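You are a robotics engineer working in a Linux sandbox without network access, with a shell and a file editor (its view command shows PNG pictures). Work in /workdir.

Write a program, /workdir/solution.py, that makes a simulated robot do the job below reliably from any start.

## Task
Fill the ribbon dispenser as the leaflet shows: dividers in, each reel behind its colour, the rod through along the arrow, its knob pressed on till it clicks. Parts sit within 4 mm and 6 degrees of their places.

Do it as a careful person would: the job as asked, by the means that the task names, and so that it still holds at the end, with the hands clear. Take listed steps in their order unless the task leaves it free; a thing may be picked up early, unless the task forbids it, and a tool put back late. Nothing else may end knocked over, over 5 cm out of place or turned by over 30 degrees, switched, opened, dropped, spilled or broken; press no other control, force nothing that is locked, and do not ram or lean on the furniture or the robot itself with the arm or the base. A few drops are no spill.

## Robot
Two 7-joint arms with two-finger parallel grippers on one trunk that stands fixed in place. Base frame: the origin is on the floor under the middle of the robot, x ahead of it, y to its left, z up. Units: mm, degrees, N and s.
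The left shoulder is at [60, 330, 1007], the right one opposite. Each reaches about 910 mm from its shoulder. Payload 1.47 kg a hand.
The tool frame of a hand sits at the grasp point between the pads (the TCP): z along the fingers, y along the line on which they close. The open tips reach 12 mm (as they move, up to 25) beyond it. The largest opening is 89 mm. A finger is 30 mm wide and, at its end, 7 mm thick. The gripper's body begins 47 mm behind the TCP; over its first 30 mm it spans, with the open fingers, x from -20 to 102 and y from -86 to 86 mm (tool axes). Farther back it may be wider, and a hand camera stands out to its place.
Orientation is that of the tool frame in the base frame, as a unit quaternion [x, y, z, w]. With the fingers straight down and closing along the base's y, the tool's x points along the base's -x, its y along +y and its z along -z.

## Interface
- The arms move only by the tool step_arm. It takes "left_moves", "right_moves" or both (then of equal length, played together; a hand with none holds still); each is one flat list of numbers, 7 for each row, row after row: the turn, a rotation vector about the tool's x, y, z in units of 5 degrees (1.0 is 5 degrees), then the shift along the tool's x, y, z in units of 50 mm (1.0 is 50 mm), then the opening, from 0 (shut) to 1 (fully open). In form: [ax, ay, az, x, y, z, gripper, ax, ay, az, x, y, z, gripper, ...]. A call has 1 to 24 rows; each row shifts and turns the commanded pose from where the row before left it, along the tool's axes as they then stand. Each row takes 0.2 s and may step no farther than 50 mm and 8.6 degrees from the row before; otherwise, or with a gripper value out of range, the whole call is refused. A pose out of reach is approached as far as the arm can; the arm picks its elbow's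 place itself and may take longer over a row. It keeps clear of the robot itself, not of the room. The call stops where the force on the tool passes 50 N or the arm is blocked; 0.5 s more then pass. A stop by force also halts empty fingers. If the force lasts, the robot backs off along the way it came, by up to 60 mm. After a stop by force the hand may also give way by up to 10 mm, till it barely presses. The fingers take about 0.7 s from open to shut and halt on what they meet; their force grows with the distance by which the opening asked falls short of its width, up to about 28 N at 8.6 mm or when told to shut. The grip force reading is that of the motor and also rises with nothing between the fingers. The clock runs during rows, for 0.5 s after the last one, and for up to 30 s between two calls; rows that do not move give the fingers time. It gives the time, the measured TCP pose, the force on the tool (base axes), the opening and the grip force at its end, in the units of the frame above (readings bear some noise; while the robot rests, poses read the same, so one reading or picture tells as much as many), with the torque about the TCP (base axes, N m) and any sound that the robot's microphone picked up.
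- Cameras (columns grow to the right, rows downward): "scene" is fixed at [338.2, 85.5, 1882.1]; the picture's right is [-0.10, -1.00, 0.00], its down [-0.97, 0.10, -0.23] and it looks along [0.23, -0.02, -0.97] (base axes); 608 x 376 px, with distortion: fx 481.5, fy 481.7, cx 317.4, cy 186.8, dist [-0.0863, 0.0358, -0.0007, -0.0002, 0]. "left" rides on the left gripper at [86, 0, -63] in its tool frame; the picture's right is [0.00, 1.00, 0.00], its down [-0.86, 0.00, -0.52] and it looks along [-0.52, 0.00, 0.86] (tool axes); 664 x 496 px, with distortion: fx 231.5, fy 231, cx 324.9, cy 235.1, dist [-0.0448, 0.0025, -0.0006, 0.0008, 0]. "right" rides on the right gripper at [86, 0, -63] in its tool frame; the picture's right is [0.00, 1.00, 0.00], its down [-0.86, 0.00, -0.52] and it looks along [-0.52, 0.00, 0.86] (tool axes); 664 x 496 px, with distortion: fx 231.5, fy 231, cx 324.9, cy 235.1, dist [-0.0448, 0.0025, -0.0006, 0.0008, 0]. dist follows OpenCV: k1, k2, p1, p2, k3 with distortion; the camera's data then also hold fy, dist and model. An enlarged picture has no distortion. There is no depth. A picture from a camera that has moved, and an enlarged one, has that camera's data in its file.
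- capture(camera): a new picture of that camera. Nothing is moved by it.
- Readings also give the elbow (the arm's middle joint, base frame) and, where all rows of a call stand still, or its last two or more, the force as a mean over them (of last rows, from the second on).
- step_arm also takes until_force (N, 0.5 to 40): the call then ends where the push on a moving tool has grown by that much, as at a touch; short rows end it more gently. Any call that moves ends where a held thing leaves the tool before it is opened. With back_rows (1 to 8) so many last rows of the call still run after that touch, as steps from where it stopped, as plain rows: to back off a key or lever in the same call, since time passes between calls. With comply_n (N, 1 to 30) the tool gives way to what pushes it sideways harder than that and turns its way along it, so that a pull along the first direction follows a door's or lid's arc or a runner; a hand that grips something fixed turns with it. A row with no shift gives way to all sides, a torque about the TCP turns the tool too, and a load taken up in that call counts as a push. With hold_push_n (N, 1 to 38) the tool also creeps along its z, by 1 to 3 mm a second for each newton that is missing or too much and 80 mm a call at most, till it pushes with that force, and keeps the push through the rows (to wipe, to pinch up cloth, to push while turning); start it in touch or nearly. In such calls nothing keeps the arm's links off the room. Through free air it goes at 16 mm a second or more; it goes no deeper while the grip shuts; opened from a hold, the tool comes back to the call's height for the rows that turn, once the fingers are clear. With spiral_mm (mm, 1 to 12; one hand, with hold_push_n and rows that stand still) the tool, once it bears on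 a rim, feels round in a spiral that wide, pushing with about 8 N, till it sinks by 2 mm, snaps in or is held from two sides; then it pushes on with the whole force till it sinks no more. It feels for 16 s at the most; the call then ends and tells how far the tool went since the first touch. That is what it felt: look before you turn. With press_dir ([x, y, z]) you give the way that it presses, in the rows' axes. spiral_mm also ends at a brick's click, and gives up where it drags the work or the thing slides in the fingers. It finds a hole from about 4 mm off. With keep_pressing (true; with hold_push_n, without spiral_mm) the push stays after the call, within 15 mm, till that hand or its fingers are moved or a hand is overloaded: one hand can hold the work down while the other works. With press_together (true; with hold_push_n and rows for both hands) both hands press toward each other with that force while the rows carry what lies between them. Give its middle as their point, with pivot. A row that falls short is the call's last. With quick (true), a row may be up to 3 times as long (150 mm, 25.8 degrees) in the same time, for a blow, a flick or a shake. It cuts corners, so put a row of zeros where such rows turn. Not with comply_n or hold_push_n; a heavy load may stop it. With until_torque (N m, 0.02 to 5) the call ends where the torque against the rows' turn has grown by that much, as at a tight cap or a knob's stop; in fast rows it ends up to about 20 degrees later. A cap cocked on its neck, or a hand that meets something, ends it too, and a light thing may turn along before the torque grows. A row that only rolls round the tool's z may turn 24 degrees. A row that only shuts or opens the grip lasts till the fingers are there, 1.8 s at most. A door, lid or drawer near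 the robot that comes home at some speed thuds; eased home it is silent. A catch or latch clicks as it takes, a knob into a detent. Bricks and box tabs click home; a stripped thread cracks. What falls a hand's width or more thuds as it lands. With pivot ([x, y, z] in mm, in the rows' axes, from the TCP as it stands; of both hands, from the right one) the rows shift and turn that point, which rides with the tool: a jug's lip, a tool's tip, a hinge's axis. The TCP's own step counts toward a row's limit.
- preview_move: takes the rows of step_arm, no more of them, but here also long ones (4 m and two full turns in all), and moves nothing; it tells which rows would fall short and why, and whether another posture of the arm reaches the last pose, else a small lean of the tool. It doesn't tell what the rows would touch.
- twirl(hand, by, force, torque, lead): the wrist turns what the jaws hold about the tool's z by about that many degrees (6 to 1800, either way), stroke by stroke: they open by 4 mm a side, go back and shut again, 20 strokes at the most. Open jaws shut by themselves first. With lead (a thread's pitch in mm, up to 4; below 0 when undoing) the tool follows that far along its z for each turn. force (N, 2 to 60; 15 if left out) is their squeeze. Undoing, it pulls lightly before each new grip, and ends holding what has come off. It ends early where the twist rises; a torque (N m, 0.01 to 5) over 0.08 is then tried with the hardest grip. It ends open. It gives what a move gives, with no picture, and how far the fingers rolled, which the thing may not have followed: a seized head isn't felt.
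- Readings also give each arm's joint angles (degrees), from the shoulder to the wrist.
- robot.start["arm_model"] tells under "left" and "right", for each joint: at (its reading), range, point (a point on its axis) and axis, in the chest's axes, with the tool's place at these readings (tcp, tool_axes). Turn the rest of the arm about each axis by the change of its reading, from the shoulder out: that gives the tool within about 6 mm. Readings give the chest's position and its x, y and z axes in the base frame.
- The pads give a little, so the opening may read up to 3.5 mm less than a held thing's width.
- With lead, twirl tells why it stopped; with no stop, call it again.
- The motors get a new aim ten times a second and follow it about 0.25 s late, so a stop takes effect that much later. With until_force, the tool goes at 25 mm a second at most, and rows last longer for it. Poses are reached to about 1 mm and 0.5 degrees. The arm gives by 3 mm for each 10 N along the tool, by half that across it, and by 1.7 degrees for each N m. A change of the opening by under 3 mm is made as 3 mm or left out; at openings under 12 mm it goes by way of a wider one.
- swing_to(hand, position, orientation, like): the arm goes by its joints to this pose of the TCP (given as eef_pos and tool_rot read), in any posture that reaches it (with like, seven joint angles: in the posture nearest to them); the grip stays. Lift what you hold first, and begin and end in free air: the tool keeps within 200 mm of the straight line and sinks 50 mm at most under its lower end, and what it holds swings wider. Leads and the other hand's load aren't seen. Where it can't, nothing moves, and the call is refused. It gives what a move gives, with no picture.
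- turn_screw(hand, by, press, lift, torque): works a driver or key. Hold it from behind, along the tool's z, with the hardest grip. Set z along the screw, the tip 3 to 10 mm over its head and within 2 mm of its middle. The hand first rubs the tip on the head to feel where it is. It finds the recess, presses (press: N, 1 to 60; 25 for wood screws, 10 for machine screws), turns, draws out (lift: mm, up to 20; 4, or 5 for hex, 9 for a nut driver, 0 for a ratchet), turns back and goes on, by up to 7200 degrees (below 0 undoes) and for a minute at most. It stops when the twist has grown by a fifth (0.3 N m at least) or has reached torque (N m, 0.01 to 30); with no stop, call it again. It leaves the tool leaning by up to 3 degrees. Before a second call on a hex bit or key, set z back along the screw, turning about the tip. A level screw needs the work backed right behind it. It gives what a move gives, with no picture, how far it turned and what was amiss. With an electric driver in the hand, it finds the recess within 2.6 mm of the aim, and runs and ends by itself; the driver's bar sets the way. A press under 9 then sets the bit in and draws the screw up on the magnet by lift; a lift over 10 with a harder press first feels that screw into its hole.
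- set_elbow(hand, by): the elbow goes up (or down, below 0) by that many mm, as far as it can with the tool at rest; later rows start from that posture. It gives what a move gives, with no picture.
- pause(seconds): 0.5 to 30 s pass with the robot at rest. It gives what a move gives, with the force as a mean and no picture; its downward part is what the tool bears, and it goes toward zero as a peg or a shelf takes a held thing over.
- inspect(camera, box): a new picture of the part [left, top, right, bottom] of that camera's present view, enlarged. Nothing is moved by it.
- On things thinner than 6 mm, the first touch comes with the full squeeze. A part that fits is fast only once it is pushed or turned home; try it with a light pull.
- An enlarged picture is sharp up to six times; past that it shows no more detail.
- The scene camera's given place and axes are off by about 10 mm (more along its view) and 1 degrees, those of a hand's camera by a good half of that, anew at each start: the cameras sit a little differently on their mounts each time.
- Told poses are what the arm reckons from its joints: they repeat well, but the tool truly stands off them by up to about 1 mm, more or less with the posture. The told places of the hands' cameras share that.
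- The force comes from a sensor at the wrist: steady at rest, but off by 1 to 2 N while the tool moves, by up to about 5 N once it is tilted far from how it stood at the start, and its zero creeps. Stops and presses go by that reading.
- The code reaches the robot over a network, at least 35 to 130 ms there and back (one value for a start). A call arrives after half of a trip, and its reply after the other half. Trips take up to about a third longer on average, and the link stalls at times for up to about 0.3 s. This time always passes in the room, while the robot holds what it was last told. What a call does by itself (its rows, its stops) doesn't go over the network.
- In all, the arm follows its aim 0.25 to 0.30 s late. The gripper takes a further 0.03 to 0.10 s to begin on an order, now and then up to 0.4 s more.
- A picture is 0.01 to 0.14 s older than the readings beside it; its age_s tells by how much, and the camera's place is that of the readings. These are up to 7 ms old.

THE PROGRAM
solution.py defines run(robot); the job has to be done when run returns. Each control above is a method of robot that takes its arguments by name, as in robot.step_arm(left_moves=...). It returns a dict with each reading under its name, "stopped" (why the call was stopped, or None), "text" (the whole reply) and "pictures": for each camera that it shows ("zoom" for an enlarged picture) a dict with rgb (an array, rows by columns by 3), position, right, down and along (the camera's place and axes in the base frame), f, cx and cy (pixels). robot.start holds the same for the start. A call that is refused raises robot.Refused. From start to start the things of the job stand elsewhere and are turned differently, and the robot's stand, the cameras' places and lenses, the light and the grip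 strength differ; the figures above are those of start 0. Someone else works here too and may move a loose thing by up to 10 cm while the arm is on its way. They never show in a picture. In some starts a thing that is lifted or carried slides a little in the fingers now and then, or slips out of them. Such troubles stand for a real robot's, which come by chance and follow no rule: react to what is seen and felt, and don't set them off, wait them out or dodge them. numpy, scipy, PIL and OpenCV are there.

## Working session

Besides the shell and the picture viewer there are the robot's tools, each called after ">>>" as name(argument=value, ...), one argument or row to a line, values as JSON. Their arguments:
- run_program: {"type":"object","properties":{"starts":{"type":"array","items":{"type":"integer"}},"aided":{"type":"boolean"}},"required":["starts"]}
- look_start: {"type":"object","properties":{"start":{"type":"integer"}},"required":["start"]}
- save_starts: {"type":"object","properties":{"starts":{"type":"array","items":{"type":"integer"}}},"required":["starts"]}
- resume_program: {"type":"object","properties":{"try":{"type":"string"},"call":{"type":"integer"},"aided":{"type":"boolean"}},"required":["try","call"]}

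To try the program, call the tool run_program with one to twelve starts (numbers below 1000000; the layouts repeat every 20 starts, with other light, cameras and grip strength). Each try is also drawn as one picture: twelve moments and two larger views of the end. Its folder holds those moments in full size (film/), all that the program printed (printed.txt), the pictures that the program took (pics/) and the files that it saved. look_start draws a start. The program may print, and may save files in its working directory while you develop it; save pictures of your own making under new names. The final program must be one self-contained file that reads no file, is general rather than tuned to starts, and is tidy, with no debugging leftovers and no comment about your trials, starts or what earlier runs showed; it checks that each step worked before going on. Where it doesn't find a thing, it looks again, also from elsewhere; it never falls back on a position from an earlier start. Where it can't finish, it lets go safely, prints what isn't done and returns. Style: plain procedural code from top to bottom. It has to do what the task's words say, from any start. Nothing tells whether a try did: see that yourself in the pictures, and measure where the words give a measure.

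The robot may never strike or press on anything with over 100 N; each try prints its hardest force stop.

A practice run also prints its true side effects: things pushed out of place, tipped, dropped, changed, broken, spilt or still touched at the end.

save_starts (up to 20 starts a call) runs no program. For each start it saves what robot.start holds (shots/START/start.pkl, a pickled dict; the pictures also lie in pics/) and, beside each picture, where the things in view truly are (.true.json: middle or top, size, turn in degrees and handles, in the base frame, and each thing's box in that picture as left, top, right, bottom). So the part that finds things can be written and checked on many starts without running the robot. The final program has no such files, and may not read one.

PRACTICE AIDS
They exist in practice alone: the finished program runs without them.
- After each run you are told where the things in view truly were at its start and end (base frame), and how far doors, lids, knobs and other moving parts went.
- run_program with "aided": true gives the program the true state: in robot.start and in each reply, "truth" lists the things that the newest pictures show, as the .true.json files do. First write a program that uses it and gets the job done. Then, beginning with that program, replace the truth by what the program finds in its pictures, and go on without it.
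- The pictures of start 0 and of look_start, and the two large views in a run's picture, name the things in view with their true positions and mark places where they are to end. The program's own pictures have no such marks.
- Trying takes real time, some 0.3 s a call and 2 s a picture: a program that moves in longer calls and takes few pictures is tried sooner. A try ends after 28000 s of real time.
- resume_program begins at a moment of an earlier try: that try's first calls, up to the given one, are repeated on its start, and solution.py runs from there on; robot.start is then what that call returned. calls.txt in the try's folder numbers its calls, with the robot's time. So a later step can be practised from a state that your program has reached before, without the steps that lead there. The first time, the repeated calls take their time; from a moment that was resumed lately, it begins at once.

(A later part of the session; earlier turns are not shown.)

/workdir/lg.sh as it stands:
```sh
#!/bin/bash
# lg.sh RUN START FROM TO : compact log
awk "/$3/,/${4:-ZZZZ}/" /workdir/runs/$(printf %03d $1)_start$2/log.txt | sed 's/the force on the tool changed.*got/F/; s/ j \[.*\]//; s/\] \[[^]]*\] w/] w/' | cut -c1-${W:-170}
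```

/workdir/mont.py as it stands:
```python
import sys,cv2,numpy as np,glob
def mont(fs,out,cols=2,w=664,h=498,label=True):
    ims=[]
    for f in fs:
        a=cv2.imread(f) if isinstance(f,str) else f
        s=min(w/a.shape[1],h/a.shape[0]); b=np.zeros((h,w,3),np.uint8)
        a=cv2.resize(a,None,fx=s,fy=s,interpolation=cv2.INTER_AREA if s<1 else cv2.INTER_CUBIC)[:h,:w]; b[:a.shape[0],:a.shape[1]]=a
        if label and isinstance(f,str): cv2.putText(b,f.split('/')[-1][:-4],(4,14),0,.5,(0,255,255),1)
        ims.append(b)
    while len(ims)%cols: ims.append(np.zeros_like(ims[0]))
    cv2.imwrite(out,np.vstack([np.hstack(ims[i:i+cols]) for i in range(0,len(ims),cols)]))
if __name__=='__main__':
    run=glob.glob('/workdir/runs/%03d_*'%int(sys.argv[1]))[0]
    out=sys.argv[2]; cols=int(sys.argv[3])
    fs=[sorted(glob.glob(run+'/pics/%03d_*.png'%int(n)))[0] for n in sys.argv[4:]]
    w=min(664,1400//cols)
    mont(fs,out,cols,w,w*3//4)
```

>>> run_program(
  starts=[1,2,3,4,5,6,7,8,9,10],
  aided=true,
)

```text
start 1: the program ran to its end; ended at 494 s after 355 calls; force stops 0; side effects: none; picture: runs/011_start1/film.png
truly, at the start (base frame, mm): dispenser frame middle [464.0, 3.0, 768.0], turned -168.0 degrees; ribbon divider middle [537.0, 326.0, 768.0], turned -90.0 degrees; ribbon divider middle [537.0, 278.0, 768.0], turned -90.0 degrees; ribbon divider middle [537.0, 230.0, 768.0], turned -90.0 degrees; ribbon divider middle [537.0, 182.0, 768.0], turned -90.0 degrees; ribbon divider middle [537.0, 134.0, 768.0], turned -90.0 degrees; blue satin reel middle [507.0, -342.0, 771.0], turned 178.0 degrees; yellow satin reel middle [394.0, -413.0, 771.0], turned 178.0 degrees; red satin reel middle [399.0, -263.0, 771.0], turned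 178.0 degrees; green satin reel middle [509.0, -267.0, 771.0], turned 178.0 degrees; purple satin reel middle [504.0, -417.0, 771.0], turned 178.0 degrees; orange satin reel middle [397.0, -338.0, 771.0], turned 178.0 degrees; ribbon rod middle [444.0, 230.0, 763.0], turned 0.0 degrees; rod end knob middle [385.0, 190.0, 762.0], turned -82.0 degrees; pink parts tray middle [485.0, 230.0, 752.0], turned -90.0 degrees; white reel tray middle [467.0, -341.0, 746.0], turned -92.0 degrees
truly, at the end (base frame, mm): dispenser frame middle [443.0, -85.0, 768.0], turned 89.0 degrees; ribbon divider middle [443.0, -8.0, 773.0], turned -91.0 degrees; ribbon divider middle [443.0, -47.0, 773.0], turned -91.0 degrees; ribbon divider middle [443.0, -85.0, 773.0], turned -91.0 degrees; ribbon divider middle [443.0, -124.0, 773.0], turned -91.0 degrees; ribbon divider middle [441.0, -162.0, 773.0], turned -91.0 degrees; blue satin reel middle [446.0, -187.0, 776.0], turned 179.0 degrees; yellow satin reel middle [441.0, -147.0, 776.0], turned 179.0 degrees; red satin reel middle [442.0, -107.0, 776.0], turned -1.0 degrees; green satin reel middle [439.0, -69.0, 776.0], turned -1.0 degrees; purple satin reel middle [441.0, -29.0, 776.0], turned -3.0 degrees; orange satin reel middle [445.0, 13.0, 776.0], turned -179.0 degrees; ribbon rod middle [443.0, -88.0, 775.0], turned 179.0 degrees; rod end knob middle [445.0, 45.0, 775.0], turned -1.0 degrees; white reel tray middle [467.0, -341.0, 746.0], turned -92.0 degrees; pink parts tray middle [485.0, 230.0, 752.0], turned -90.0 degrees

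start 2: the program ran to its end; ended at 513 s after 356 calls; force stops 0; side effects: ribbon case is still touched; picture: runs/011_start2/film.png
truly, at the start (base frame, mm): dispenser frame middle [521.0, 53.0, 768.0], turned -1.0 degrees; ribbon divider middle [587.0, 426.0, 768.0], turned -90.0 degrees; ribbon divider middle [587.0, 378.0, 768.0], turned -90.0 degrees; ribbon divider middle [587.0, 330.0, 768.0], turned -90.0 degrees; ribbon divider middle [587.0, 282.0, 768.0], turned -90.0 degrees; ribbon divider middle [587.0, 234.0, 768.0], turned -90.0 degrees; blue satin reel middle [557.0, -260.0, 771.0], turned -180.0 degrees; yellow satin reel middle [447.0, -335.0, 771.0], turned -180.0 degrees; red satin reel middle [447.0, -185.0, 771.0], turned -180.0 degrees; green satin reel middle [557.0, -185.0, 771.0], turned -180.0 degrees; purple satin reel middle [557.0, -335.0, 771.0], turned -180.0 degrees; orange satin reel middle [447.0, -260.0, 771.0], turned -180.0 degrees; ribbon rod middle [494.0, 330.0, 763.0], turned 0.0 degrees; rod end knob middle [435.0, 290.0, 762.0], turned -82.0 degrees; white reel tray middle [517.0, -260.0, 746.0], turned -90.0 degrees; pink parts tray middle [535.0, 330.0, 752.0], turned -90.0 degrees
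truly, at the end (base frame, mm): dispenser frame middle [466.0, 1.0, 862.0], turned 89.0 degrees; ribbon divider middle [468.0, 76.0, 867.0], turned -92.0 degrees; ribbon divider middle [467.0, 38.0, 867.0], turned -92.0 degrees; ribbon divider middle [466.0, 0.0, 867.0], turned -92.0 degrees; ribbon divider middle [466.0, -38.0, 866.0], turned -92.0 degrees; ribbon divider middle [465.0, -76.0, 866.0], turned -92.0 degrees; blue satin reel middle [469.0, -101.0, 868.0], turned 176.0 degrees; yellow satin reel middle [470.0, -63.0, 868.0], turned 176.0 degrees; red satin reel middle [470.0, -23.0, 869.0], turned 177.0 degrees; green satin reel middle [471.0, 13.0, 869.0], turned 176.0 degrees; purple satin reel middle [472.0, 52.0, 870.0], turned 177.0 degrees; orange satin reel middle [468.0, 89.0, 870.0], turned 173.0 degrees; ribbon rod middle [467.0, -2.0, 869.0], turned 175.0 degrees; rod end knob middle [469.0, 131.0, 870.0], turned 7.0 degrees; white reel tray middle [518.0, -260.0, 746.0], turned -90.0 degrees; pink parts tray middle [535.0, 330.0, 752.0], turned -90.0 degrees

start 3: the program ran to its end; ended at 509 s after 356 calls; force stops 0; side effects: ribbon case is still touched; picture: runs/011_start3/film.png
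truly, at the start (base frame, mm): dispenser frame middle [538.0, -88.0, 768.0], turned 14.0 degrees; ribbon divider middle [637.0, 276.0, 768.0], turned -90.0 degrees; ribbon divider middle [637.0, 228.0, 768.0], turned -90.0 degrees; ribbon divider middle [637.0, 180.0, 768.0], turned -90.0 degrees; ribbon divider middle [637.0, 132.0, 768.0], turned -90.0 degrees; ribbon divider middle [637.0, 84.0, 768.0], turned -90.0 degrees; blue satin reel middle [620.0, -410.0, 771.0], turned -180.0 degrees; yellow satin reel middle [510.0, -485.0, 771.0], turned -180.0 degrees; red satin reel middle [510.0, -335.0, 771.0], turned -180.0 degrees; green satin reel middle [620.0, -335.0, 771.0], turned -180.0 degrees; purple satin reel middle [620.0, -485.0, 771.0], turned -180.0 degrees; orange satin reel middle [510.0, -410.0, 771.0], turned -180.0 degrees; ribbon rod middle [544.0, 180.0, 763.0], turned 0.0 degrees; rod end knob middle [485.0, 140.0, 762.0], turned -82.0 degrees; pink parts tray middle [585.0, 180.0, 752.0], turned -90.0 degrees; white reel tray middle [580.0, -410.0, 746.0], turned -90.0 degrees
truly, at the end (base frame, mm): dispenser frame middle [514.0, -149.0, 866.0], turned 89.0 degrees; ribbon divider middle [516.0, -74.0, 871.0], turned -92.0 degrees; ribbon divider middle [515.0, -112.0, 871.0], turned -92.0 degrees; ribbon divider middle [514.0, -149.0, 871.0], turned -91.0 degrees; ribbon divider middle [513.0, -188.0, 872.0], turned -92.0 degrees; ribbon divider middle [513.0, -226.0, 872.0], turned -92.0 degrees; blue satin reel middle [514.0, -251.0, 875.0], turned -174.0 degrees; yellow satin reel middle [518.0, -209.0, 874.0], turned -179.0 degrees; red satin reel middle [519.0, -171.0, 874.0], turned -179.0 degrees; green satin reel middle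 [519.0, -137.0, 874.0], turned -179.0 degrees; purple satin reel middle [520.0, -99.0, 873.0], turned -179.0 degrees; orange satin reel middle [521.0, -60.0, 873.0], turned -179.0 degrees; ribbon rod middle [516.0, -152.0, 873.0], turned -180.0 degrees; rod end knob middle [518.0, -20.0, 872.0], turned -177.0 degrees; white reel tray middle [581.0, -410.0, 746.0], turned -90.0 degrees; pink parts tray middle [584.0, 180.0, 752.0], turned -90.0 degrees

start 4: the program ran to its end; ended at 521 s after 359 calls; force stops 0; side effects: ribbon case is still touched; picture: runs/011_start4/film.png
truly, at the start (base frame, mm): dispenser frame middle [541.0, 82.0, 768.0], turned -20.0 degrees; ribbon divider middle [636.0, 470.0, 768.0], turned -93.0 degrees; ribbon divider middle [634.0, 422.0, 768.0], turned -93.0 degrees; ribbon divider middle [631.0, 374.0, 768.0], turned -93.0 degrees; ribbon divider middle [629.0, 326.0, 768.0], turned -93.0 degrees; ribbon divider middle [626.0, 278.0, 768.0], turned -93.0 degrees; blue satin reel middle [611.0, -196.0, 771.0], turned 180.0 degrees; yellow satin reel middle [500.0, -270.0, 771.0], turned 180.0 degrees; red satin reel middle [502.0, -120.0, 771.0], turned 180.0 degrees; green satin reel middle [612.0, -121.0, 771.0], turned 180.0 degrees; purple satin reel middle [610.0, -271.0, 771.0], turned 180.0 degrees; orange satin reel middle [501.0, -195.0, 771.0], turned 180.0 degrees; ribbon rod middle [539.0, 379.0, 763.0], turned -3.0 degrees; rod end knob middle [477.0, 342.0, 762.0], turned -85.0 degrees; white reel tray middle [571.0, -195.0, 746.0], turned -90.0 degrees
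truly, at the end (base frame, mm): dispenser frame middle [516.0, 53.0, 863.0], turned 89.0 degrees; ribbon divider middle [517.0, 128.0, 869.0], turned -91.0 degrees; ribbon divider middle [516.0, 52.0, 868.0], turned -91.0 degrees; ribbon divider middle [516.0, 14.0, 868.0], turned -91.0 degrees; ribbon divider middle [515.0, -24.0, 868.0], turned -91.0 degrees; blue satin reel middle [515.0, -49.0, 871.0], turned 175.0 degrees; yellow satin reel middle [520.0, -9.0, 871.0], turned 178.0 degrees; red satin reel middle [520.0, 31.0, 871.0], turned 178.0 degrees; green satin reel middle [521.0, 69.0, 871.0], turned 178.0 degrees; ribbon rod middle [516.0, 50.0, 871.0], turned 179.0 degrees; rod end knob middle [518.0, 183.0, 871.0], turned 177.0 degrees; white reel tray middle [572.0, -198.0, 746.0], turned -90.0 degrees; pink parts tray middle [579.0, 377.0, 752.0], turned -93.0 degrees; ribbon dispenser leaflet middle [841.0, 21.0, 873.0], turned -89.0 degrees

start 5: the program ran to its end; ended at 502 s after 356 calls; force stops 0; side effects: ribbon case is still touched; picture: runs/011_start5/film.png
truly, at the start (base frame, mm): dispenser frame middle [461.0, -109.0, 768.0], turned -173.0 degrees; ribbon divider middle [537.0, 276.0, 768.0], turned -90.0 degrees; ribbon divider middle [537.0, 228.0, 768.0], turned -90.0 degrees; ribbon divider middle [537.0, 180.0, 768.0], turned -90.0 degrees; ribbon divider middle [537.0, 132.0, 768.0], turned -90.0 degrees; ribbon divider middle [537.0, 84.0, 768.0], turned -90.0 degrees; blue satin reel middle [510.0, -401.0, 771.0], turned 176.0 degrees; yellow satin reel middle [395.0, -468.0, 771.0], turned 176.0 degrees; red satin reel middle [405.0, -318.0, 771.0], turned 176.0 degrees; green satin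 reel middle [515.0, -326.0, 771.0], turned 176.0 degrees; purple satin reel middle [505.0, -475.0, 771.0], turned 176.0 degrees; orange satin reel middle [400.0, -393.0, 771.0], turned 176.0 degrees; ribbon rod middle [444.0, 180.0, 763.0], turned 0.0 degrees; rod end knob middle [385.0, 140.0, 762.0], turned -82.0 degrees; pink parts tray middle [485.0, 180.0, 752.0], turned -90.0 degrees; ribbon dispenser leaflet middle [763.0, -103.0, 873.0], turned -87.0 degrees
truly, at the end (base frame, mm): dispenser frame middle [440.0, -139.0, 862.0], turned 89.0 degrees; ribbon divider middle [442.0, -64.0, 868.0], turned -91.0 degrees; ribbon divider middle [441.0, -102.0, 867.0], turned -91.0 degrees; ribbon divider middle [440.0, -140.0, 867.0], turned -91.0 degrees; ribbon divider middle [440.0, -178.0, 866.0], turned -91.0 degrees; ribbon divider middle [439.0, -216.0, 865.0], turned -91.0 degrees; blue satin reel middle [444.0, -241.0, 867.0], turned 174.0 degrees; yellow satin reel middle [444.0, -203.0, 868.0], turned 174.0 degrees; red satin reel middle [445.0, -165.0, 868.0], turned 174.0 degrees; green satin reel middle [445.0, -127.0, 869.0], turned 174.0 degrees; purple satin reel middle [446.0, -89.0, 870.0], turned 174.0 degrees; orange satin reel middle [446.0, -51.0, 871.0], turned 175.0 degrees; ribbon rod middle [441.0, -143.0, 869.0], turned 176.0 degrees; rod end knob middle [442.0, -10.0, 872.0], turned 168.0 degrees; white reel tray middle [470.0, -398.0, 746.0], turned -94.0 degrees; pink parts tray middle [485.0, 180.0, 752.0], turned -90.0 degrees

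start 6: the program ran to its end; ended at 471 s after 333 calls; force stops 0; side effects: ribbon red is still touched; ribbon rod is still touched; ribbon divider2 is still touched; picture: runs/011_start6/film.png
truly, at the start (base frame, mm): dispenser frame middle [566.0, -27.0, 768.0], turned 117.0 degrees; ribbon divider middle [637.0, 376.0, 768.0], turned -90.0 degrees; ribbon divider middle [637.0, 328.0, 768.0], turned -90.0 degrees; ribbon divider middle [637.0, 280.0, 768.0], turned -90.0 degrees; ribbon divider middle [637.0, 232.0, 768.0], turned -90.0 degrees; ribbon divider middle [637.0, 184.0, 768.0], turned -90.0 degrees; blue satin reel middle [620.0, -310.0, 771.0], turned -180.0 degrees; yellow satin reel middle [510.0, -385.0, 771.0], turned -180.0 degrees; red satin reel middle [510.0, -235.0, 771.0], turned -180.0 degrees; green satin reel middle [620.0, -235.0, 771.0], turned -180.0 degrees; purple satin reel middle [620.0, -385.0, 771.0], turned -180.0 degrees; orange satin reel middle [510.0, -310.0, 771.0], turned -180.0 degrees; ribbon rod middle [544.0, 280.0, 763.0], turned 0.0 degrees; rod end knob middle [485.0, 240.0, 762.0], turned -82.0 degrees; pink parts tray middle [585.0, 280.0, 752.0], turned -90.0 degrees; white reel tray middle [580.0, -310.0, 746.0], turned -90.0 degrees
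truly, at the end (base frame, mm): dispenser frame middle [536.0, 230.0, 768.0], turned 83.0 degrees; ribbon divider middle [545.0, 305.0, 773.0], turned -97.0 degrees; ribbon divider middle [541.0, 267.0, 773.0], turned -97.0 degrees; ribbon divider middle [537.0, 230.0, 773.0], turned -97.0 degrees; ribbon divider middle [532.0, 192.0, 773.0], turned -97.0 degrees; ribbon divider middle [527.0, 154.0, 773.0], turned -97.0 degrees; blue satin reel middle [525.0, 133.0, 776.0], turned 174.0 degrees; yellow satin reel middle [530.0, 173.0, 776.0], turned 173.0 degrees; red satin reel middle [533.0, 211.0, 776.0], turned -6.0 degrees; green satin reel middle [538.0, 248.0, 776.0], turned -7.0 degrees; purple satin reel middle [542.0, 286.0, 776.0], turned -7.0 degrees; orange satin reel middle [546.0, 324.0, 776.0], turned -7.0 degrees; ribbon rod middle [520.0, -25.0, 776.0], turned 162.0 degrees; rod end knob middle [515.0, 461.0, 762.0], turned -6.0 degrees; white reel tray middle [581.0, -309.0, 746.0], turned -90.0 degrees; pink parts tray middle [619.0, 490.0, 752.0], turned -97.0 degrees
not there

start 7: the program ran to its end; ended at 487 s after 357 calls; force stops 0; side effects: none; picture: runs/011_start7/film.png
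truly, at the start (base frame, mm): dispenser frame middle [638.0, -136.0, 768.0], turned -31.0 degrees; ribbon divider middle [737.0, 276.0, 768.0], turned -90.0 degrees; ribbon divider middle [737.0, 228.0, 768.0], turned -90.0 degrees; ribbon divider middle [737.0, 180.0, 768.0], turned -90.0 degrees; ribbon divider middle [737.0, 132.0, 768.0], turned -90.0 degrees; ribbon divider middle [737.0, 84.0, 768.0], turned -90.0 degrees; blue satin reel middle [732.0, -396.0, 771.0], turned -179.0 degrees; yellow satin reel middle [624.0, -473.0, 771.0], turned -179.0 degrees; red satin reel middle [620.0, -323.0, 771.0], turned -179.0 degrees; green satin reel middle [730.0, -321.0, 771.0], turned -179.0 degrees; purple satin reel middle [734.0, -471.0, 771.0], turned -179.0 degrees; orange satin reel middle [622.0, -398.0, 771.0], turned -179.0 degrees; ribbon rod middle [644.0, 180.0, 763.0], turned 0.0 degrees; rod end knob middle [585.0, 140.0, 762.0], turned -82.0 degrees
truly, at the end (base frame, mm): dispenser frame middle [567.0, -150.0, 768.0], turned 90.0 degrees; ribbon divider middle [567.0, -74.0, 773.0], turned -90.0 degrees; ribbon divider middle [566.0, -113.0, 773.0], turned -90.0 degrees; ribbon divider middle [566.0, -151.0, 773.0], turned -90.0 degrees; ribbon divider middle [567.0, -189.0, 773.0], turned -90.0 degrees; ribbon divider middle [567.0, -228.0, 773.0], turned -90.0 degrees; blue satin reel middle [567.0, -252.0, 776.0], turned 51.0 degrees; yellow satin reel middle [563.0, -214.0, 776.0], turned 0.0 degrees; red satin reel middle [567.0, -174.0, 776.0], turned -180.0 degrees; green satin reel middle [568.0, -134.0, 776.0], turned -179.0 degrees; purple satin reel middle [567.0, -96.0, 776.0], turned -179.0 degrees; orange satin reel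 middle [562.0, -60.0, 776.0], turned 0.0 degrees; ribbon rod middle [566.0, -152.0, 775.0], turned -180.0 degrees; rod end knob middle [565.0, -20.0, 775.0], turned -180.0 degrees; white reel tray middle [693.0, -398.0, 746.0], turned -88.0 degrees; pink parts tray middle [685.0, 180.0, 752.0], turned -90.0 degrees

start 8: the program ran to its end; ended at 340 s after 258 calls; force stops 0; side effects: ribbon divider1 is still touched; ribbon purple is still touched; picture: runs/011_start8/film.png
truly, at the start (base frame, mm): dispenser frame middle [574.0, -89.0, 768.0], turned -10.0 degrees; ribbon divider middle [687.0, 326.0, 768.0], turned -90.0 degrees; ribbon divider middle [687.0, 278.0, 768.0], turned -90.0 degrees; ribbon divider middle [687.0, 230.0, 768.0], turned -90.0 degrees; ribbon divider middle [687.0, 182.0, 768.0], turned -90.0 degrees; ribbon divider middle [687.0, 134.0, 768.0], turned -90.0 degrees; blue satin reel middle [674.0, -339.0, 771.0], turned -180.0 degrees; yellow satin reel middle [564.0, -414.0, 771.0], turned -180.0 degrees; red satin reel middle [564.0, -264.0, 771.0], turned -180.0 degrees; green satin reel middle [674.0, -264.0, 771.0], turned -180.0 degrees; purple satin reel middle [674.0, -414.0, 771.0], turned -180.0 degrees; orange satin reel middle [564.0, -339.0, 771.0], turned -180.0 degrees; ribbon rod middle [594.0, 230.0, 763.0], turned 0.0 degrees; rod end knob middle [535.0, 190.0, 762.0], turned -82.0 degrees; white reel tray middle [634.0, -339.0, 746.0], turned -90.0 degrees; pink parts tray middle [635.0, 230.0, 752.0], turned -90.0 degrees
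truly, at the end (base frame, mm): dispenser frame middle [574.0, -63.0, 768.0], turned 90.0 degrees; ribbon divider middle [574.0, 13.0, 773.0], turned -90.0 degrees; ribbon divider middle [574.0, -25.0, 773.0], turned -90.0 degrees; ribbon divider middle [574.0, -63.0, 773.0], turned -90.0 degrees; ribbon divider middle [574.0, -101.0, 773.0], turned -90.0 degrees; ribbon divider middle [574.0, -138.0, 773.0], turned -90.0 degrees; blue satin reel middle [574.0, -158.0, 776.0], turned 2.0 degrees; yellow satin reel middle [574.0, -119.0, 776.0], turned 0.0 degrees; red satin reel middle [574.0, -82.0, 776.0], turned 4.0 degrees; green satin reel middle [574.0, -44.0, 776.0], turned 4.0 degrees; purple satin reel middle [574.0, -6.0, 794.0], turned 4.0 degrees; orange satin reel middle [565.0, -339.0, 771.0], turned -180.0 degrees; ribbon rod middle [594.0, 230.0, 763.0], turned 0.0 degrees; rod end knob middle [535.0, 190.0, 762.0], turned -82.0 degrees; pink parts tray middle [635.0, 230.0, 752.0], turned -90.0 degrees; ribbon dispenser leaflet middle [895.0, -2.0, 873.0], turned -89.0 degrees
reel stuck

start 9: the program ran to its end; ended at 500 s after 358 calls; force stops 0; side effects: ribbon case is still touched; picture: runs/011_start9/film.png
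truly, at the start (base frame, mm): dispenser frame middle [488.0, -119.0, 768.0], turned -76.0 degrees; ribbon divider middle [539.0, 276.0, 768.0], turned -91.0 degrees; ribbon divider middle [538.0, 228.0, 768.0], turned -91.0 degrees; ribbon divider middle [537.0, 180.0, 768.0], turned -91.0 degrees; ribbon divider middle [536.0, 132.0, 768.0], turned -91.0 degrees; ribbon divider middle [535.0, 84.0, 768.0], turned -91.0 degrees; blue satin reel middle [508.0, -399.0, 771.0], turned -178.0 degrees; yellow satin reel middle [400.0, -477.0, 771.0], turned -178.0 degrees; red satin reel middle [396.0, -327.0, 771.0], turned -178.0 degrees; green satin reel middle [506.0, -324.0, 771.0], turned -178.0 degrees; purple satin reel middle [510.0, -474.0, 771.0], turned -178.0 degrees; orange satin reel middle [398.0, -402.0, 771.0], turned -178.0 degrees; ribbon rod middle [444.0, 181.0, 763.0], turned -1.0 degrees; rod end knob middle [384.0, 143.0, 762.0], turned -83.0 degrees; pink parts tray middle [485.0, 181.0, 752.0], turned -91.0 degrees; white reel tray middle [468.0, -400.0, 746.0], turned -88.0 degrees
truly, at the end (base frame, mm): dispenser frame middle [442.0, -140.0, 866.0], turned 89.0 degrees; ribbon divider middle [444.0, -65.0, 871.0], turned -92.0 degrees; ribbon divider middle [443.0, -103.0, 871.0], turned -92.0 degrees; ribbon divider middle [442.0, -141.0, 871.0], turned -92.0 degrees; ribbon divider middle [441.0, -179.0, 871.0], turned -92.0 degrees; ribbon divider middle [440.0, -217.0, 871.0], turned -92.0 degrees; blue satin reel middle [445.0, -237.0, 873.0], turned 178.0 degrees; yellow satin reel middle [445.0, -200.0, 873.0], turned 178.0 degrees; red satin reel middle [446.0, -165.0, 873.0], turned 178.0 degrees; green satin reel middle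 [447.0, -125.0, 873.0], turned 179.0 degrees; purple satin reel middle [448.0, -90.0, 873.0], turned 178.0 degrees; orange satin reel middle [449.0, -49.0, 873.0], turned 179.0 degrees; ribbon rod middle [443.0, -143.0, 873.0], turned 179.0 degrees; rod end knob middle [445.0, -10.0, 873.0], turned 0.0 degrees; white reel tray middle [469.0, -400.0, 746.0], turned -88.0 degrees; pink parts tray middle [485.0, 181.0, 752.0], turned -91.0 degrees

start 10: the program ran to its end; ended at 91 s after 67 calls; force stops 0; side effects: none; picture: runs/011_start10/film.png
truly, at the start (base frame, mm): dispenser frame middle [467.0, 32.0, 768.0], turned 102.0 degrees; ribbon divider middle [585.0, 430.0, 768.0], turned -91.0 degrees; ribbon divider middle [584.0, 382.0, 768.0], turned -91.0 degrees; ribbon divider middle [583.0, 334.0, 768.0], turned -91.0 degrees; ribbon divider middle [582.0, 286.0, 768.0], turned -91.0 degrees; ribbon divider middle [582.0, 238.0, 768.0], turned -91.0 degrees; blue satin reel middle [589.0, -254.0, 771.0], turned 180.0 degrees; yellow satin reel middle [479.0, -329.0, 771.0], turned 180.0 degrees; red satin reel middle [479.0, -179.0, 771.0], turned 180.0 degrees; green satin reel middle [589.0, -179.0, 771.0], turned 180.0 degrees; purple satin reel middle [589.0, -329.0, 771.0], turned 180.0 degrees; orange satin reel middle [479.0, -254.0, 771.0], turned 180.0 degrees; ribbon rod middle [490.0, 335.0, 763.0], turned -1.0 degrees; rod end knob middle [431.0, 296.0, 762.0], turned -83.0 degrees; white reel tray middle [549.0, -254.0, 746.0], turned -90.0 degrees; pink parts tray middle [531.0, 334.0, 752.0], turned -91.0 degrees
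truly, at the end (base frame, mm): dispenser frame middle [469.0, 31.0, 768.0], turned 90.0 degrees; ribbon divider middle [585.0, 430.0, 768.0], turned -91.0 degrees; ribbon divider middle [584.0, 382.0, 768.0], turned -91.0 degrees; ribbon divider middle [583.0, 334.0, 768.0], turned -91.0 degrees; ribbon divider middle [582.0, 286.0, 768.0], turned -91.0 degrees; ribbon divider middle [177.0, -96.0, 48.0], turned 43.0 degrees; blue satin reel middle [589.0, -254.0, 771.0], turned 180.0 degrees; yellow satin reel middle [479.0, -329.0, 771.0], turned 180.0 degrees; red satin reel middle [479.0, -179.0, 771.0], turned 180.0 degrees; green satin reel middle [589.0, -179.0, 771.0], turned 180.0 degrees; purple satin reel middle [589.0, -329.0, 771.0], turned 180.0 degrees; orange satin reel middle [479.0, -254.0, 771.0], turned 180.0 degrees; ribbon rod middle [490.0, 335.0, 763.0], turned -1.0 degrees; rod end knob middle [431.0, 296.0, 762.0], turned -83.0 degrees; white reel tray middle [549.0, -254.0, 746.0], turned -90.0 degrees; ribbon dispenser leaflet middle [817.0, 48.0, 873.0], turned -90.0 degrees
lost
```

```bash
cd /workdir && echo "--- 10"; ./lg.sh 11 10 '^DIVIDER' | grep -v 'TRUE.*new' | cut -c1-150; sed -n 48,67p runs/011_start10/calls.txt | cut -c1-130; echo "--- 2"; ./lg.sh 11 2 '^KNOB' | grep -v 'TRUE' | tail -32 | cut -c1-150
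```

```text
--- 10
DIVIDER -76
 c48 travel l: [558.8 238.4 852.4] h-0 err [-0.27  0.4  -0.18] w 42.3 F [-0.6, 0.0, -0.4] 
 fit7 pick DIVIDER pics [49] q0.97 [582.3 237.8 771.3|0.0 0.0 89.2] moved [-0.24 -0.32 0.31|0.02 0.03 -0.81] vs truth [ 0.3 -0.2  0.3] yaw -91.0 tilt 
 c50 pick l: [567.2 238.5 824. ] h-1 err [0.03 0.5  0.08] w 28.4 F [-0.5, -0.4, -0.2] 
 c51 pick l: [576.1 237.5 789.8] h-1 err [-0.11 -0.36 -0.31] w 28.4 F [-0.7, -0.1, -0.1] 
 c52 jaws l: [576.1 237.5 789.8] h-1  w 4.1 F [-0.7, 0.1, -0.1] 
 c53 pick l: [576.2 238.  860.2] h-1 err [-0.01  0.14  0.09] w 4.1 F [-0.3, -0.2, -0.5] 
 c55 travel r: [ 470.2 -218.7  836.9] h90 err [-0.02 -0.02 -0.6 ] w 88.7 F [0.1, 0.5, 0.4] 
 c56 travel l: [576.  237.7 919.4] h-1 err [-0.21 -0.16 -0.6 ] w 4.1 F [-0.5, 0.1, -0.6] 
   ! call 57 stopped (left hand): the held thing left the tool; the commanded pose is now the measured one ['heard: thud']
   ! call 58 None ['heard: thud']
 c58 travel l: [464.7 -42.9 849.3] h0 err [ 0.68  1.86 -0.44] w 0.0 F [-0.5, 0.1, -0.4] 
 c59 job l: [465.6 -43.  818.3] h0 err [ 1.58  1.76 -0.44] w 0.0 F [-0.3, 0.0, 0.0] 
   TRUE 60 ribbon divider [177.0, -96.0, 48.0] 43.0 90 was [582. 238. 768.]
 fit8 locate_frame FRAME pics [60] q0.89 [470.1 30.9 776.2|-0.0 0.1 90.0] moved [-0.29 0.10 0.05|-0.02 0.03 0.01] vs truth [ 1.2 -0.1  0.2] yaw 90.0 t
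 fit9 locate_frame FRAME pics [60, 61] q0.92 [470.1 31.0 776.4|-0.1 0.2 90.0] moved [0.06 0.01 0.18|-0.06 0.11 -0.00] vs truth [ 1.1 -0.   0.4] yaw 90
 fit10 locate_frame FRAME pics [62] q0.74 [469.1 31.1 776.1|-0.1 0.1 89.8] moved [0.10 1.00 -0.28|0.00 -0.05 -0.22] vs truth [0.1 0.1 0.1] yaw 90.0 ti
 fit11 witness FRAME pics [62, 63] q0.79 [469.2 31.5 775.8|-0.1 -0.0 89.8] moved [0.44 -0.04 -0.36|0.01 -0.12 0.02] vs truth [ 0.2  0.5 -0.2] yaw 90.0
  arm offset [0.54 0.95 -0.64|0.01 -0.17 -0.20]
 fit12 inhand DIVIDER pics [64, 63] q0.00 [471.9 -42.9 800.4|-1.3 -0.2 90.1] moved [0.00 -0.04 0.60|-1.16 0.00 0.00] vs truth [-110.  -328.9   29.4] y
  INHAND change [0.00 -0.04 0.60|-1.16 0.00 0.00]
lost
[('dispenser frame', [469.0, 31.0, 768.0], 0), ('ribbon divider', [585.0, 430.0, 768.0], 0), ('ribbon divider', [584.0, 382.0, 768.0], 0), ('ribbon di
48 70.0 s step_arm
49 70.1 s inspect
50 71.3 s step_arm
51 73.7 s step_arm
52 75.2 s step_arm
53 77.1 s step_arm
54 80.2 s swing_to
55 82.0 s step_arm
56 83.2 s step_arm
57 85.3 s swing_to
58 87.2 s step_arm
59 89.6 s step_arm
60 89.7 s inspect
61 89.9 s inspect
62 90.2 s inspect
63 90.4 s inspect
64 90.7 s inspect
65 90.9 s capture
66 91.1 s inspect
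67 91.3 s inspect
--- 2
 c337 job l: [474.5 199.4 793.3] h90 err [-0.73  0.23 -0.36] w 21.6 F [0.2, 0.2, -0.1] 
 fit74 inhand KNOB pics [338] q0.77 [474.5 191.3 776.2|-0.1 -0.5 89.6] moved [0.13 -0.05 0.59|0.00 -0.25 -0.02] vs truth [-0.5  0.3 -0.8] yaw 115.0 ti
  INHAND change [0.13 -0.05 0.59|0.00 -0.25 -0.02]
 c339 job l: [475.  182.3 792.8] h90 err [-0.09  0.19 -0.21] w 21.6 F [0.2, 0.2, 0.1] 
 c340 job l: [475.2 170.3 792.5] h90 err [ 0.18  0.19 -0.49] w 21.6 F [0.1, -0.2, -0.2] 
   R [474.0, -112.8, 788.1] [0.5, -0.2, 0.2]
 c341 job l: [474.8 164.9 792.6] h90 err [-0.19  0.79 -0.38] w 21.6 F [0.5, 2.7, 0.1] 
   R [474.0, -113.7, 787.8] [0.4, -2.7, 0.1]
 c342 job l: [475.  163.3 792.4] h90 err [ 0.03  3.19 -0.57] w 21.6 F [0.5, 6.1, 0.1] STOP
   R [473.9, -115.1, 787.5] [0.4, -5.1, 0.3]
 c343 job l: [475.2 159.9 792.4] h90 err [ 0.25  3.79 -0.57] w 21.6 F [0.5, 11.3, 0.6] STOP
   R [474.1, -118.1, 787.1] [0.2, -10.0, 0.6]
   ! call 344 None ['heard: snap']
 c344 job l: [474.7 154.  792.5] h90 err [-0.22  1.89 -0.46] w 21.6 F [1.0, 15.0, -0.1] 
   R [474.5, -120.4, 787.0] [0.0, -13.4, 1.6]
 c345 job l: [474.7 152.7 792.5] h90 err [-0.2   4.59 -0.45] w 21.6 F [0.5, 17.4, 0.5] STOP
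   R [474.6, -121.7, 786.9] [-0.2, -15.6, 2.2]
 c346 job l: [475.1 145.7 792.6] h90 err [ 0.22  1.59 -0.34] w 21.6 F [0.7, 20.5, 0.7] 
   R [474.8, -124.3, 786.4] [-0.1, -18.7, 2.1]
 c347 job l: [475.4 144.  792.6] h90 err [ 0.54  3.89 -0.34] w 21.6 F [0.7, 23.9, 1.6] STOP
   R [474.9, -126.0, 786.3] [-0.3, -21.3, 2.5]
 c348 job l: [475.5 140.5 792.4] h90 err [ 0.66  4.39 -0.53] w 21.6 F [0.8, 30.0, 2.0] STOP
   R [475.1, -129.4, 786.3] [-0.2, -26.9, 3.9]
 c349 job l: [475.  136.3 792.5] h90 err [ 0.19  4.19 -0.42] w 21.6 F [2.0, 36.7, 1.5] STOP
   R [475.5, -133.6, 786.3] [-1.1, -33.3, 5.4]
 c351 jaws l: [474.8 135.2 791.9] h90  w 42.8 F [2.4, 34.9, 0.5] 
 c352 jaws r: [ 476.6 -135.5  784.8] h-91  w 42.8 F [2.6, -35.1, 1.5] STOP
 c353 job l: [474.2 128.  897.5] h89 err [-0.8 -8.3  5. ] w 44.0 F [0.2, 21.9, 6.1] STOP
 fit75 locate_frame FRAME pics [354] q0.01 [474.5 26.2 775.4|-0.2 -0.1 90.0] moved [0.23 -0.16 -0.33|0.00 -0.01 0.31] vs truth [  8.5  20.2 -51.6] yaw
 c355 job r: [ 475.8 -134.2  884.5] h-91 err [-0.8  1.3 -0.3] w 44.0 F [1.9, -33.4, -0.1] 
 fit76 locate_frame FRAME pics [356] q0.07 [475.1 27.1 775.5|-0.2 -0.1 89.1] moved [0.91 -0.57 0.15|0.00 0.00 -0.92] vs truth [  9.1  26.1 -94.5] yaw 
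[('dispenser frame', [466.0, 1.0, 862.0], 6), ('ribbon divider', [468.0, 76.0, 867.0], 7), ('ribbon divider', [467.0, 38.0, 867.0], 8), ('ribbon divid
```

View /workdir/runs/011_start2/film.png

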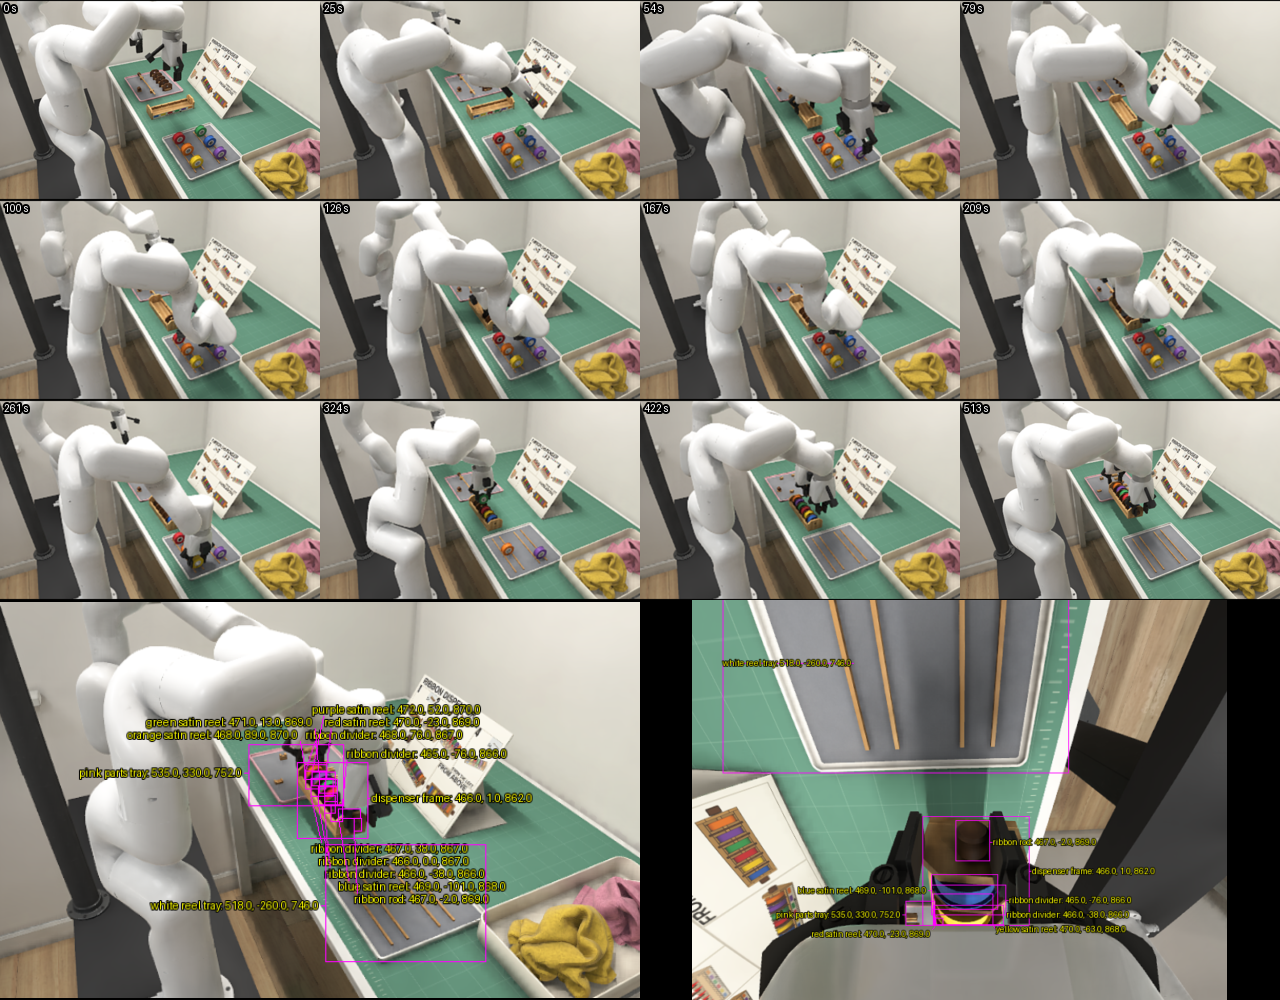

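```bash
cd /workdir && echo "--- 6"; ./lg.sh 11 6 '^ROD' | grep -v 'TRUE.*\(divider\|satin\)' | grep -v 'travel\|witness\|jaws' | sed -n '5,34p' | cut -c1-165; echo "--- 8"; ./lg.sh 11 8 '^REEL 57' | cut -c1-165 | head -22; echo; for s in 1 2 3 4 5 6 7 8 9; do echo $s $(grep DEPTH runs/011_start$s/log.txt | sed 's/.*DEPTH//; s/|.*//' | awk '{printf "%s;", $0}'); done | cut -c1-330
```

```text
--- 6
 c287 pick l: [543.9 273.4 844.5] h-90 err [0.05 0.05 0.69] w 7.6 F [-0.6, -0.2, -0.4] 
   TRUE 291 ribbon rod [524.0, -57.0, 884.0] 158.0 84 was [544. 280. 763.]
 fit62 inhand ROD pics [291] q0.45 [522.9 -174.4 887.9|-0.1 -1.2 89.6] moved [-0.09 0.01 0.25|0.00 -1.41 0.00] vs truth [-0.2  1.   6.3] yaw 158.0 tilt 84
  INHAND change [-0.09 0.01 0.25|0.00 -1.41 0.00]
 fit63 pick ROD pics [294] q0.55 [523.5 -176.5 883.6|-0.1 -1.1 89.8] moved [-2.17 -0.56 -4.29|-0.00 0.09 0.22] vs truth [-0.1 -1.   1.8] yaw 158.0 tilt 84
 c295 pick r: [ 523.1 -195.6  929.8] h-90 err [-0.25 -0.21 -0.42] w 43.2 F [0.1, 0.0, -0.3] 
 c296 pick r: [ 523.3 -194.6  894.9] h-90 err [-0.11  0.13 -0.32] w 43.2 F [0.1, 0.0, -0.1] 
 c299 job l: [523.3 -49.4 948.3] h90 err [-0.26  0.18  0.3 ] w 39.7 F [-0.4, -0.4, 0.3] 
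 fit64 inhand ROD pics [302] q0.44 [523.3 -178.3 880.1|-0.2 2.5 89.6] moved [-1.70 -0.02 -3.30|-0.00 3.75 -0.01] vs truth [ 0.2 -3.  -8.1] yaw 158.0 tilt 84
  INHAND change [-1.70 -0.02 -3.30|-0.00 3.75 -0.01]
 fit65 locate_frame FRAME pics [303] q0.75 [524.5 -24.5 776.5|-0.1 -0.0 89.8] moved [-0.03 -0.72 -0.24|-0.00 0.01 0.01] vs truth [0.5 0.5 0.5] yaw 90.0 tilt 0
 c304 job r: [ 523.1 -451.6  790. ] h-90 err [ 0.09 -0.49 -0.18] w 21.6 F [0.1, 0.1, -0.7] 
   TRUE 307 ribbon rod [523.0, -314.0, 785.0] 151.0 81 was [524. -57. 884.]
 fit66 locate_frame FRAME pics [307] q0.96 [523.6 -24.0 775.3|-0.1 -0.0 89.9] moved [0.45 0.86 -1.18|0.00 0.02 0.07] vs truth [-0.4  1.  -0.7] yaw 90.0 tilt 0
  arm offset [0.51 0.89 -1.35|0.02 0.03 0.06]
 fit68 locate_frame FRAME pics [312] q0.79 [524.3 -24.1 775.7|-0.1 -0.1 89.8] moved [0.44 0.16 -0.77|-0.02 -0.00 0.04] vs truth [ 0.3  1.  -0.3] yaw 90.0 tilt 0
  arm offset [0.50 0.16 -0.97|-0.03 -0.02 -0.07]
 fit70 inhand ROD pics [314] q0.13 [523.3 -434.8 775.3|-0.2 1.4 89.9] moved [-0.30 -0.03 -0.80|-0.00 1.41 0.02] vs truth [  0.5  -2.3 -12.6] yaw 151.0 tilt 82
  INHAND change [-0.30 -0.03 -0.80|-0.00 1.41 0.02]
 fit71 inhand ROD pics [315, 308, 313] q0.23 [525.7 -433.6 777.3|-0.2 -3.8 90.3] moved [0.95 -2.46 1.19|-0.00 -3.85 0.34] vs truth [ 2.2 -1.3  0.3] yaw 151.0 tilt 82
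  INHAND change [0.95 -2.46 1.19|-0.00 -3.85 0.34]
 c316 job r: [ 520.1 -421.1  790.1] h-90 err [-0.45  0.03 -0.09] w 21.6 F [0.1, 0.1, -0.6] 
 c317 job r: [ 520.5 -376.6  789.9] h-90 err [-0.2  -0.47 -0.33] w 21.6 F [0.1, -2.1, -0.8] 
   TRUE 318 dispenser frame [524.0, 17.0, 768.0] 90.0 0 was [523. -24. 768.]
   TRUE 318 ribbon rod [520.0, -239.0, 776.0] 162.0 85 was [ 523. -314.  785.]
   TRUE 318 rod end knob [485.0, 245.0, 762.0] -86.0 89 was [485. 240. 762.]
 c319 job r: [ 520.2 -306.2  789.8] h-90 err [-0.74 -0.07 -0.49] w 21.6 F [-0.2, -0.7, -0.4] 
   TRUE 320 dispenser frame [526.0, 87.0, 768.0] 88.0 0 was [524.  17. 768.]
   TRUE 320 ribbon rod [520.0, -169.0, 776.0] 162.0 85 was [ 520. -239.  776.]
   TRUE 320 rod end knob [493.0, 316.0, 762.0] -83.0 90 was [485. 245. 762.]
--- 8
REEL 57 purple
 c240 travel r: [574.5 -43.7 918.3] h90 err [-0.01  0.17 -1.7 ] w 62.5 F [-0.1, 0.2, 0.2] 
 c242 travel r: [ 673.7 -414.   849.2] h90 err [-0.3   0.    0.34] w 84.4 F [-0.1, 0.1, -0.2] 
 fit53 pick REEL pics [243] q0.98 [674.8 -414.2 771.2|-0.0 -0.1 90.1] moved [-0.21 -0.83 0.16|-0.00 -0.06 0.06] vs truth [-0.2 -0.2  0.2] yaw 0.0 tilt 90
 c244 pick r: [ 674.4 -414.3  818.4] h90 err [-0.43 -0.04 -0.61] w 70.4 F [-0.1, -0.1, -0.2] 
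 c245 pick r: [ 675.2 -414.5  784.2] h90 err [ 0.37 -0.27  0.19] w 70.4 F [-0.3, 0.1, -0.2] 
 c246 jaws r: [ 675.2 -414.5  784.3] h90  w 51.1 F [-0.4, 0.0, 0.1] 
 c247 pick r: [ 675.1 -414.3  854.4] h90 err [ 0.27 -0.07  0.39] w 51.1 F [-0.2, -0.3, -0.4] 
 c248 travel r: [ 675.  -414.7  920.4] h90 err [ 0.17 -0.47  0.4 ] w 51.1 F [0.1, -0.1, -0.6] 
 c250 travel r: [575.  -42.7 949.6] h90 err [0.12 0.54 0.4 ] w 51.7 F [-0.4, -0.2, -0.4] 
   TRUE 251 purple satin reel [574.0, -39.0, 935.0] 4.0 90 was [ 674. -414.  771.]
 fit54 locate_frame FRAME pics [251] q0.90 [574.6 -63.3 776.0|0.1 -0.0 89.9] moved [-0.42 -0.17 -0.06|-0.00 -0.00 0.09] vs truth [ 0.6 -0.3 -0. ] yaw 90.0 tilt 0
 c252 job r: [574.8  -6.6 847. ] h90 err [-0.06 -0.   -0.16] w 51.7 F [-0.2, -0.3, -0.3] 
   TRUE 253 purple satin reel [575.0, -3.0, 832.0] 6.0 90 was [574. -39. 935.]
 fit55 inhand REEL pics [253] q0.82 [574.8 -3.0 832.2|0.1 -0.2 90.0] moved [3.30 -0.03 -1.69|0.00 0.01 0.03] vs truth [-0.2  0.   0.2] yaw 6.0 tilt 90
  INHAND change [3.30 -0.03 -1.69|0.00 0.01 0.03]
 c254 job r: [574.1 -10.1 830.7] h90 err [-0.61 -0.24 -0.16] w 51.7 F [-0.1, -0.1, -0.3] 
   ! call 255 stopped in row 7 (right hand): F []
 c255 job r: [574.7  -9.3 808.7] h90 err [-0.01  0.56 18.34] w 51.7 F [-0.3, -0.1, 0.1] STOP
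  DEPTH [0.58 0.05 17.84|-0.03 -0.03 0.13]
reel stuck
   TRUE 256 purple satin reel [574.0, -5.0, 794.0] 4.0 90 was [575.  -3. 832.]

1 0 [-0.51 -0.03 0.05; 0 [0.06 -0.64 -0.12; 0 [-0.37 -0.44 -0.03; 0 [-0.58 -0.65 -0.12; 0 [-0.13 -0.53 -0.24; [-0.34 0.05 -0.15; [0.27 0.38 -0.22; [-0.04 -0.87 -0.35; [-0.10 -0.03 -0.50; [0.19 0.05 -0.23; [-0.06 -0.48 -0.68;
2 0 [0.21 -0.79 0.03; 0 [-0.47 -0.63 -0.08; 0 [-0.71 -0.86 0.12; 0 [-0.12 -0.29 0.02; 0 [-0.14 -0.20 -0.18; [0.28 -0.24 0.84; [0.06 -0.16 -0.09; [0.10 -0.27 2.38; [-0.22 -0.45 -0.23; [-0.45 -0.28 -0.01; [-0.29 0.24 0.35;
3 0 [0.16 -0.33 0.21; 0 [-0.30 -0.39 0.21; 0 [-0.63 -0.32 0.59; 0 [-0.97 -0.27 0.09; 0 [-0.25 -0.36 -0.10; [-0.07 -0.20 -0.73; [-0.05 -0.55 -0.34; [0.41 -0.28 -0.35; [-0.24 -0.62 -0.10; [-0.08 -0.09 0.21; [0.44 -0.36 -0.25;
4 0 [-0.54 -0.26 -0.06; 0 [-0.65 -0.93 0.11; 0 [0.35 -0.85 13.59; 0.7 [0.36 -1.03 -0.21; 0 [-0.24 -0.45 -0.26; 0 [-0.35 -0.51 -0.35; [0.25 -0.21 -0.22; [-0.34 -0.08 -0.68; [0.02 -0.13 -0.52; [-0.46 -0.16 0.14; [0.41 -0.03 -0.32; [-0.04 -0.35 -0.39;
5 0 [-0.17 -0.53 0.03; 0 [-0.04 -0.64 0.12; 0 [0.19 -0.46 -0.00; 0 [0.16 -0.56 0.23; 0 [-0.64 -0.32 0.31; [0.18 0.25 -0.33; [-0.10 0.14 0.04; [0.55 0.37 -0.44; [-0.43 0.19 -0.27; [-0.33 -0.01 -0.62; [0.04 -0.07 -0.36;
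6 0 [-0.55 -0.39 0.12; 0 [-0.24 -0.94 0.19; 0 [-0.25 -0.43 0.03; 0 [-0.33 -0.72 0.54; 0 [-0.51 -0.48 -0.14; [-0.76 -0.04 -0.38; [0.20 -0.28 -0.40; [0.11 -0.48 -0.34; [-0.17 -0.44 -0.43; [-0.00 -0.15 -0.25; [0.09 0.48 -0.38;
7 0 [-0.23 -0.36 0.22; 0 [-0.14 -0.68 0.23; 0 [-0.34 -0.65 0.31; 0 [-0.72 -0.48 0.38; 0 [-0.27 -0.62 -0.11; [-0.17 -0.28 -0.12; [-0.20 -0.13 0.04; [0.36 0.20 -0.17; [-0.41 0.22 0.12; [0.20 -0.14 -0.19; [0.30 0.13 -0.38;
8 0 [0.58 -0.42 0.04; 0 [0.11 -0.61 0.47; 0 [-0.18 -0.31 0.25; 0 [0.02 -0.57 0.24; 0 [-0.21 -0.52 0.43; [0.09 0.34 0.16; [0.45 -0.39 -0.06; [0.15 -0.03 -0.34; [0.09 -0.01 0.25; [0.58 0.05 17.84;
9 0 [-0.28 -0.38 0.21; 0 [-0.57 0.03 0.32; 0 [-0.45 -0.53 0.12; 0 [-0.43 -0.62 13.58; 0.7 [0.50 -1.25 -0.02; 0 [-0.19 -0.62 0.08; [0.23 -0.68 -0.49; [-0.17 -0.42 -0.47; [0.14 0.36 -0.32; [-0.15 -0.39 0.17; [0.26 -0.74 -0.17; [0.59 -0.19 0.06;
```

```bash
cd /workdir && ls runs/011_start10/film | head -20; python3 -c "
import glob
from mont import mont
mont(sorted(glob.glob('runs/011_start10/film/*'))[-6:-2],'my/a.png',2,640,400)"
```

```text
00_0s.png
01_11s.png
02_16s.png
03_27s.png
04_33s.png
05_45s.png
06_51s.png
07_64s.png
08_70s.png
09_82s.png
10_87s.png
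11_91s.png
```

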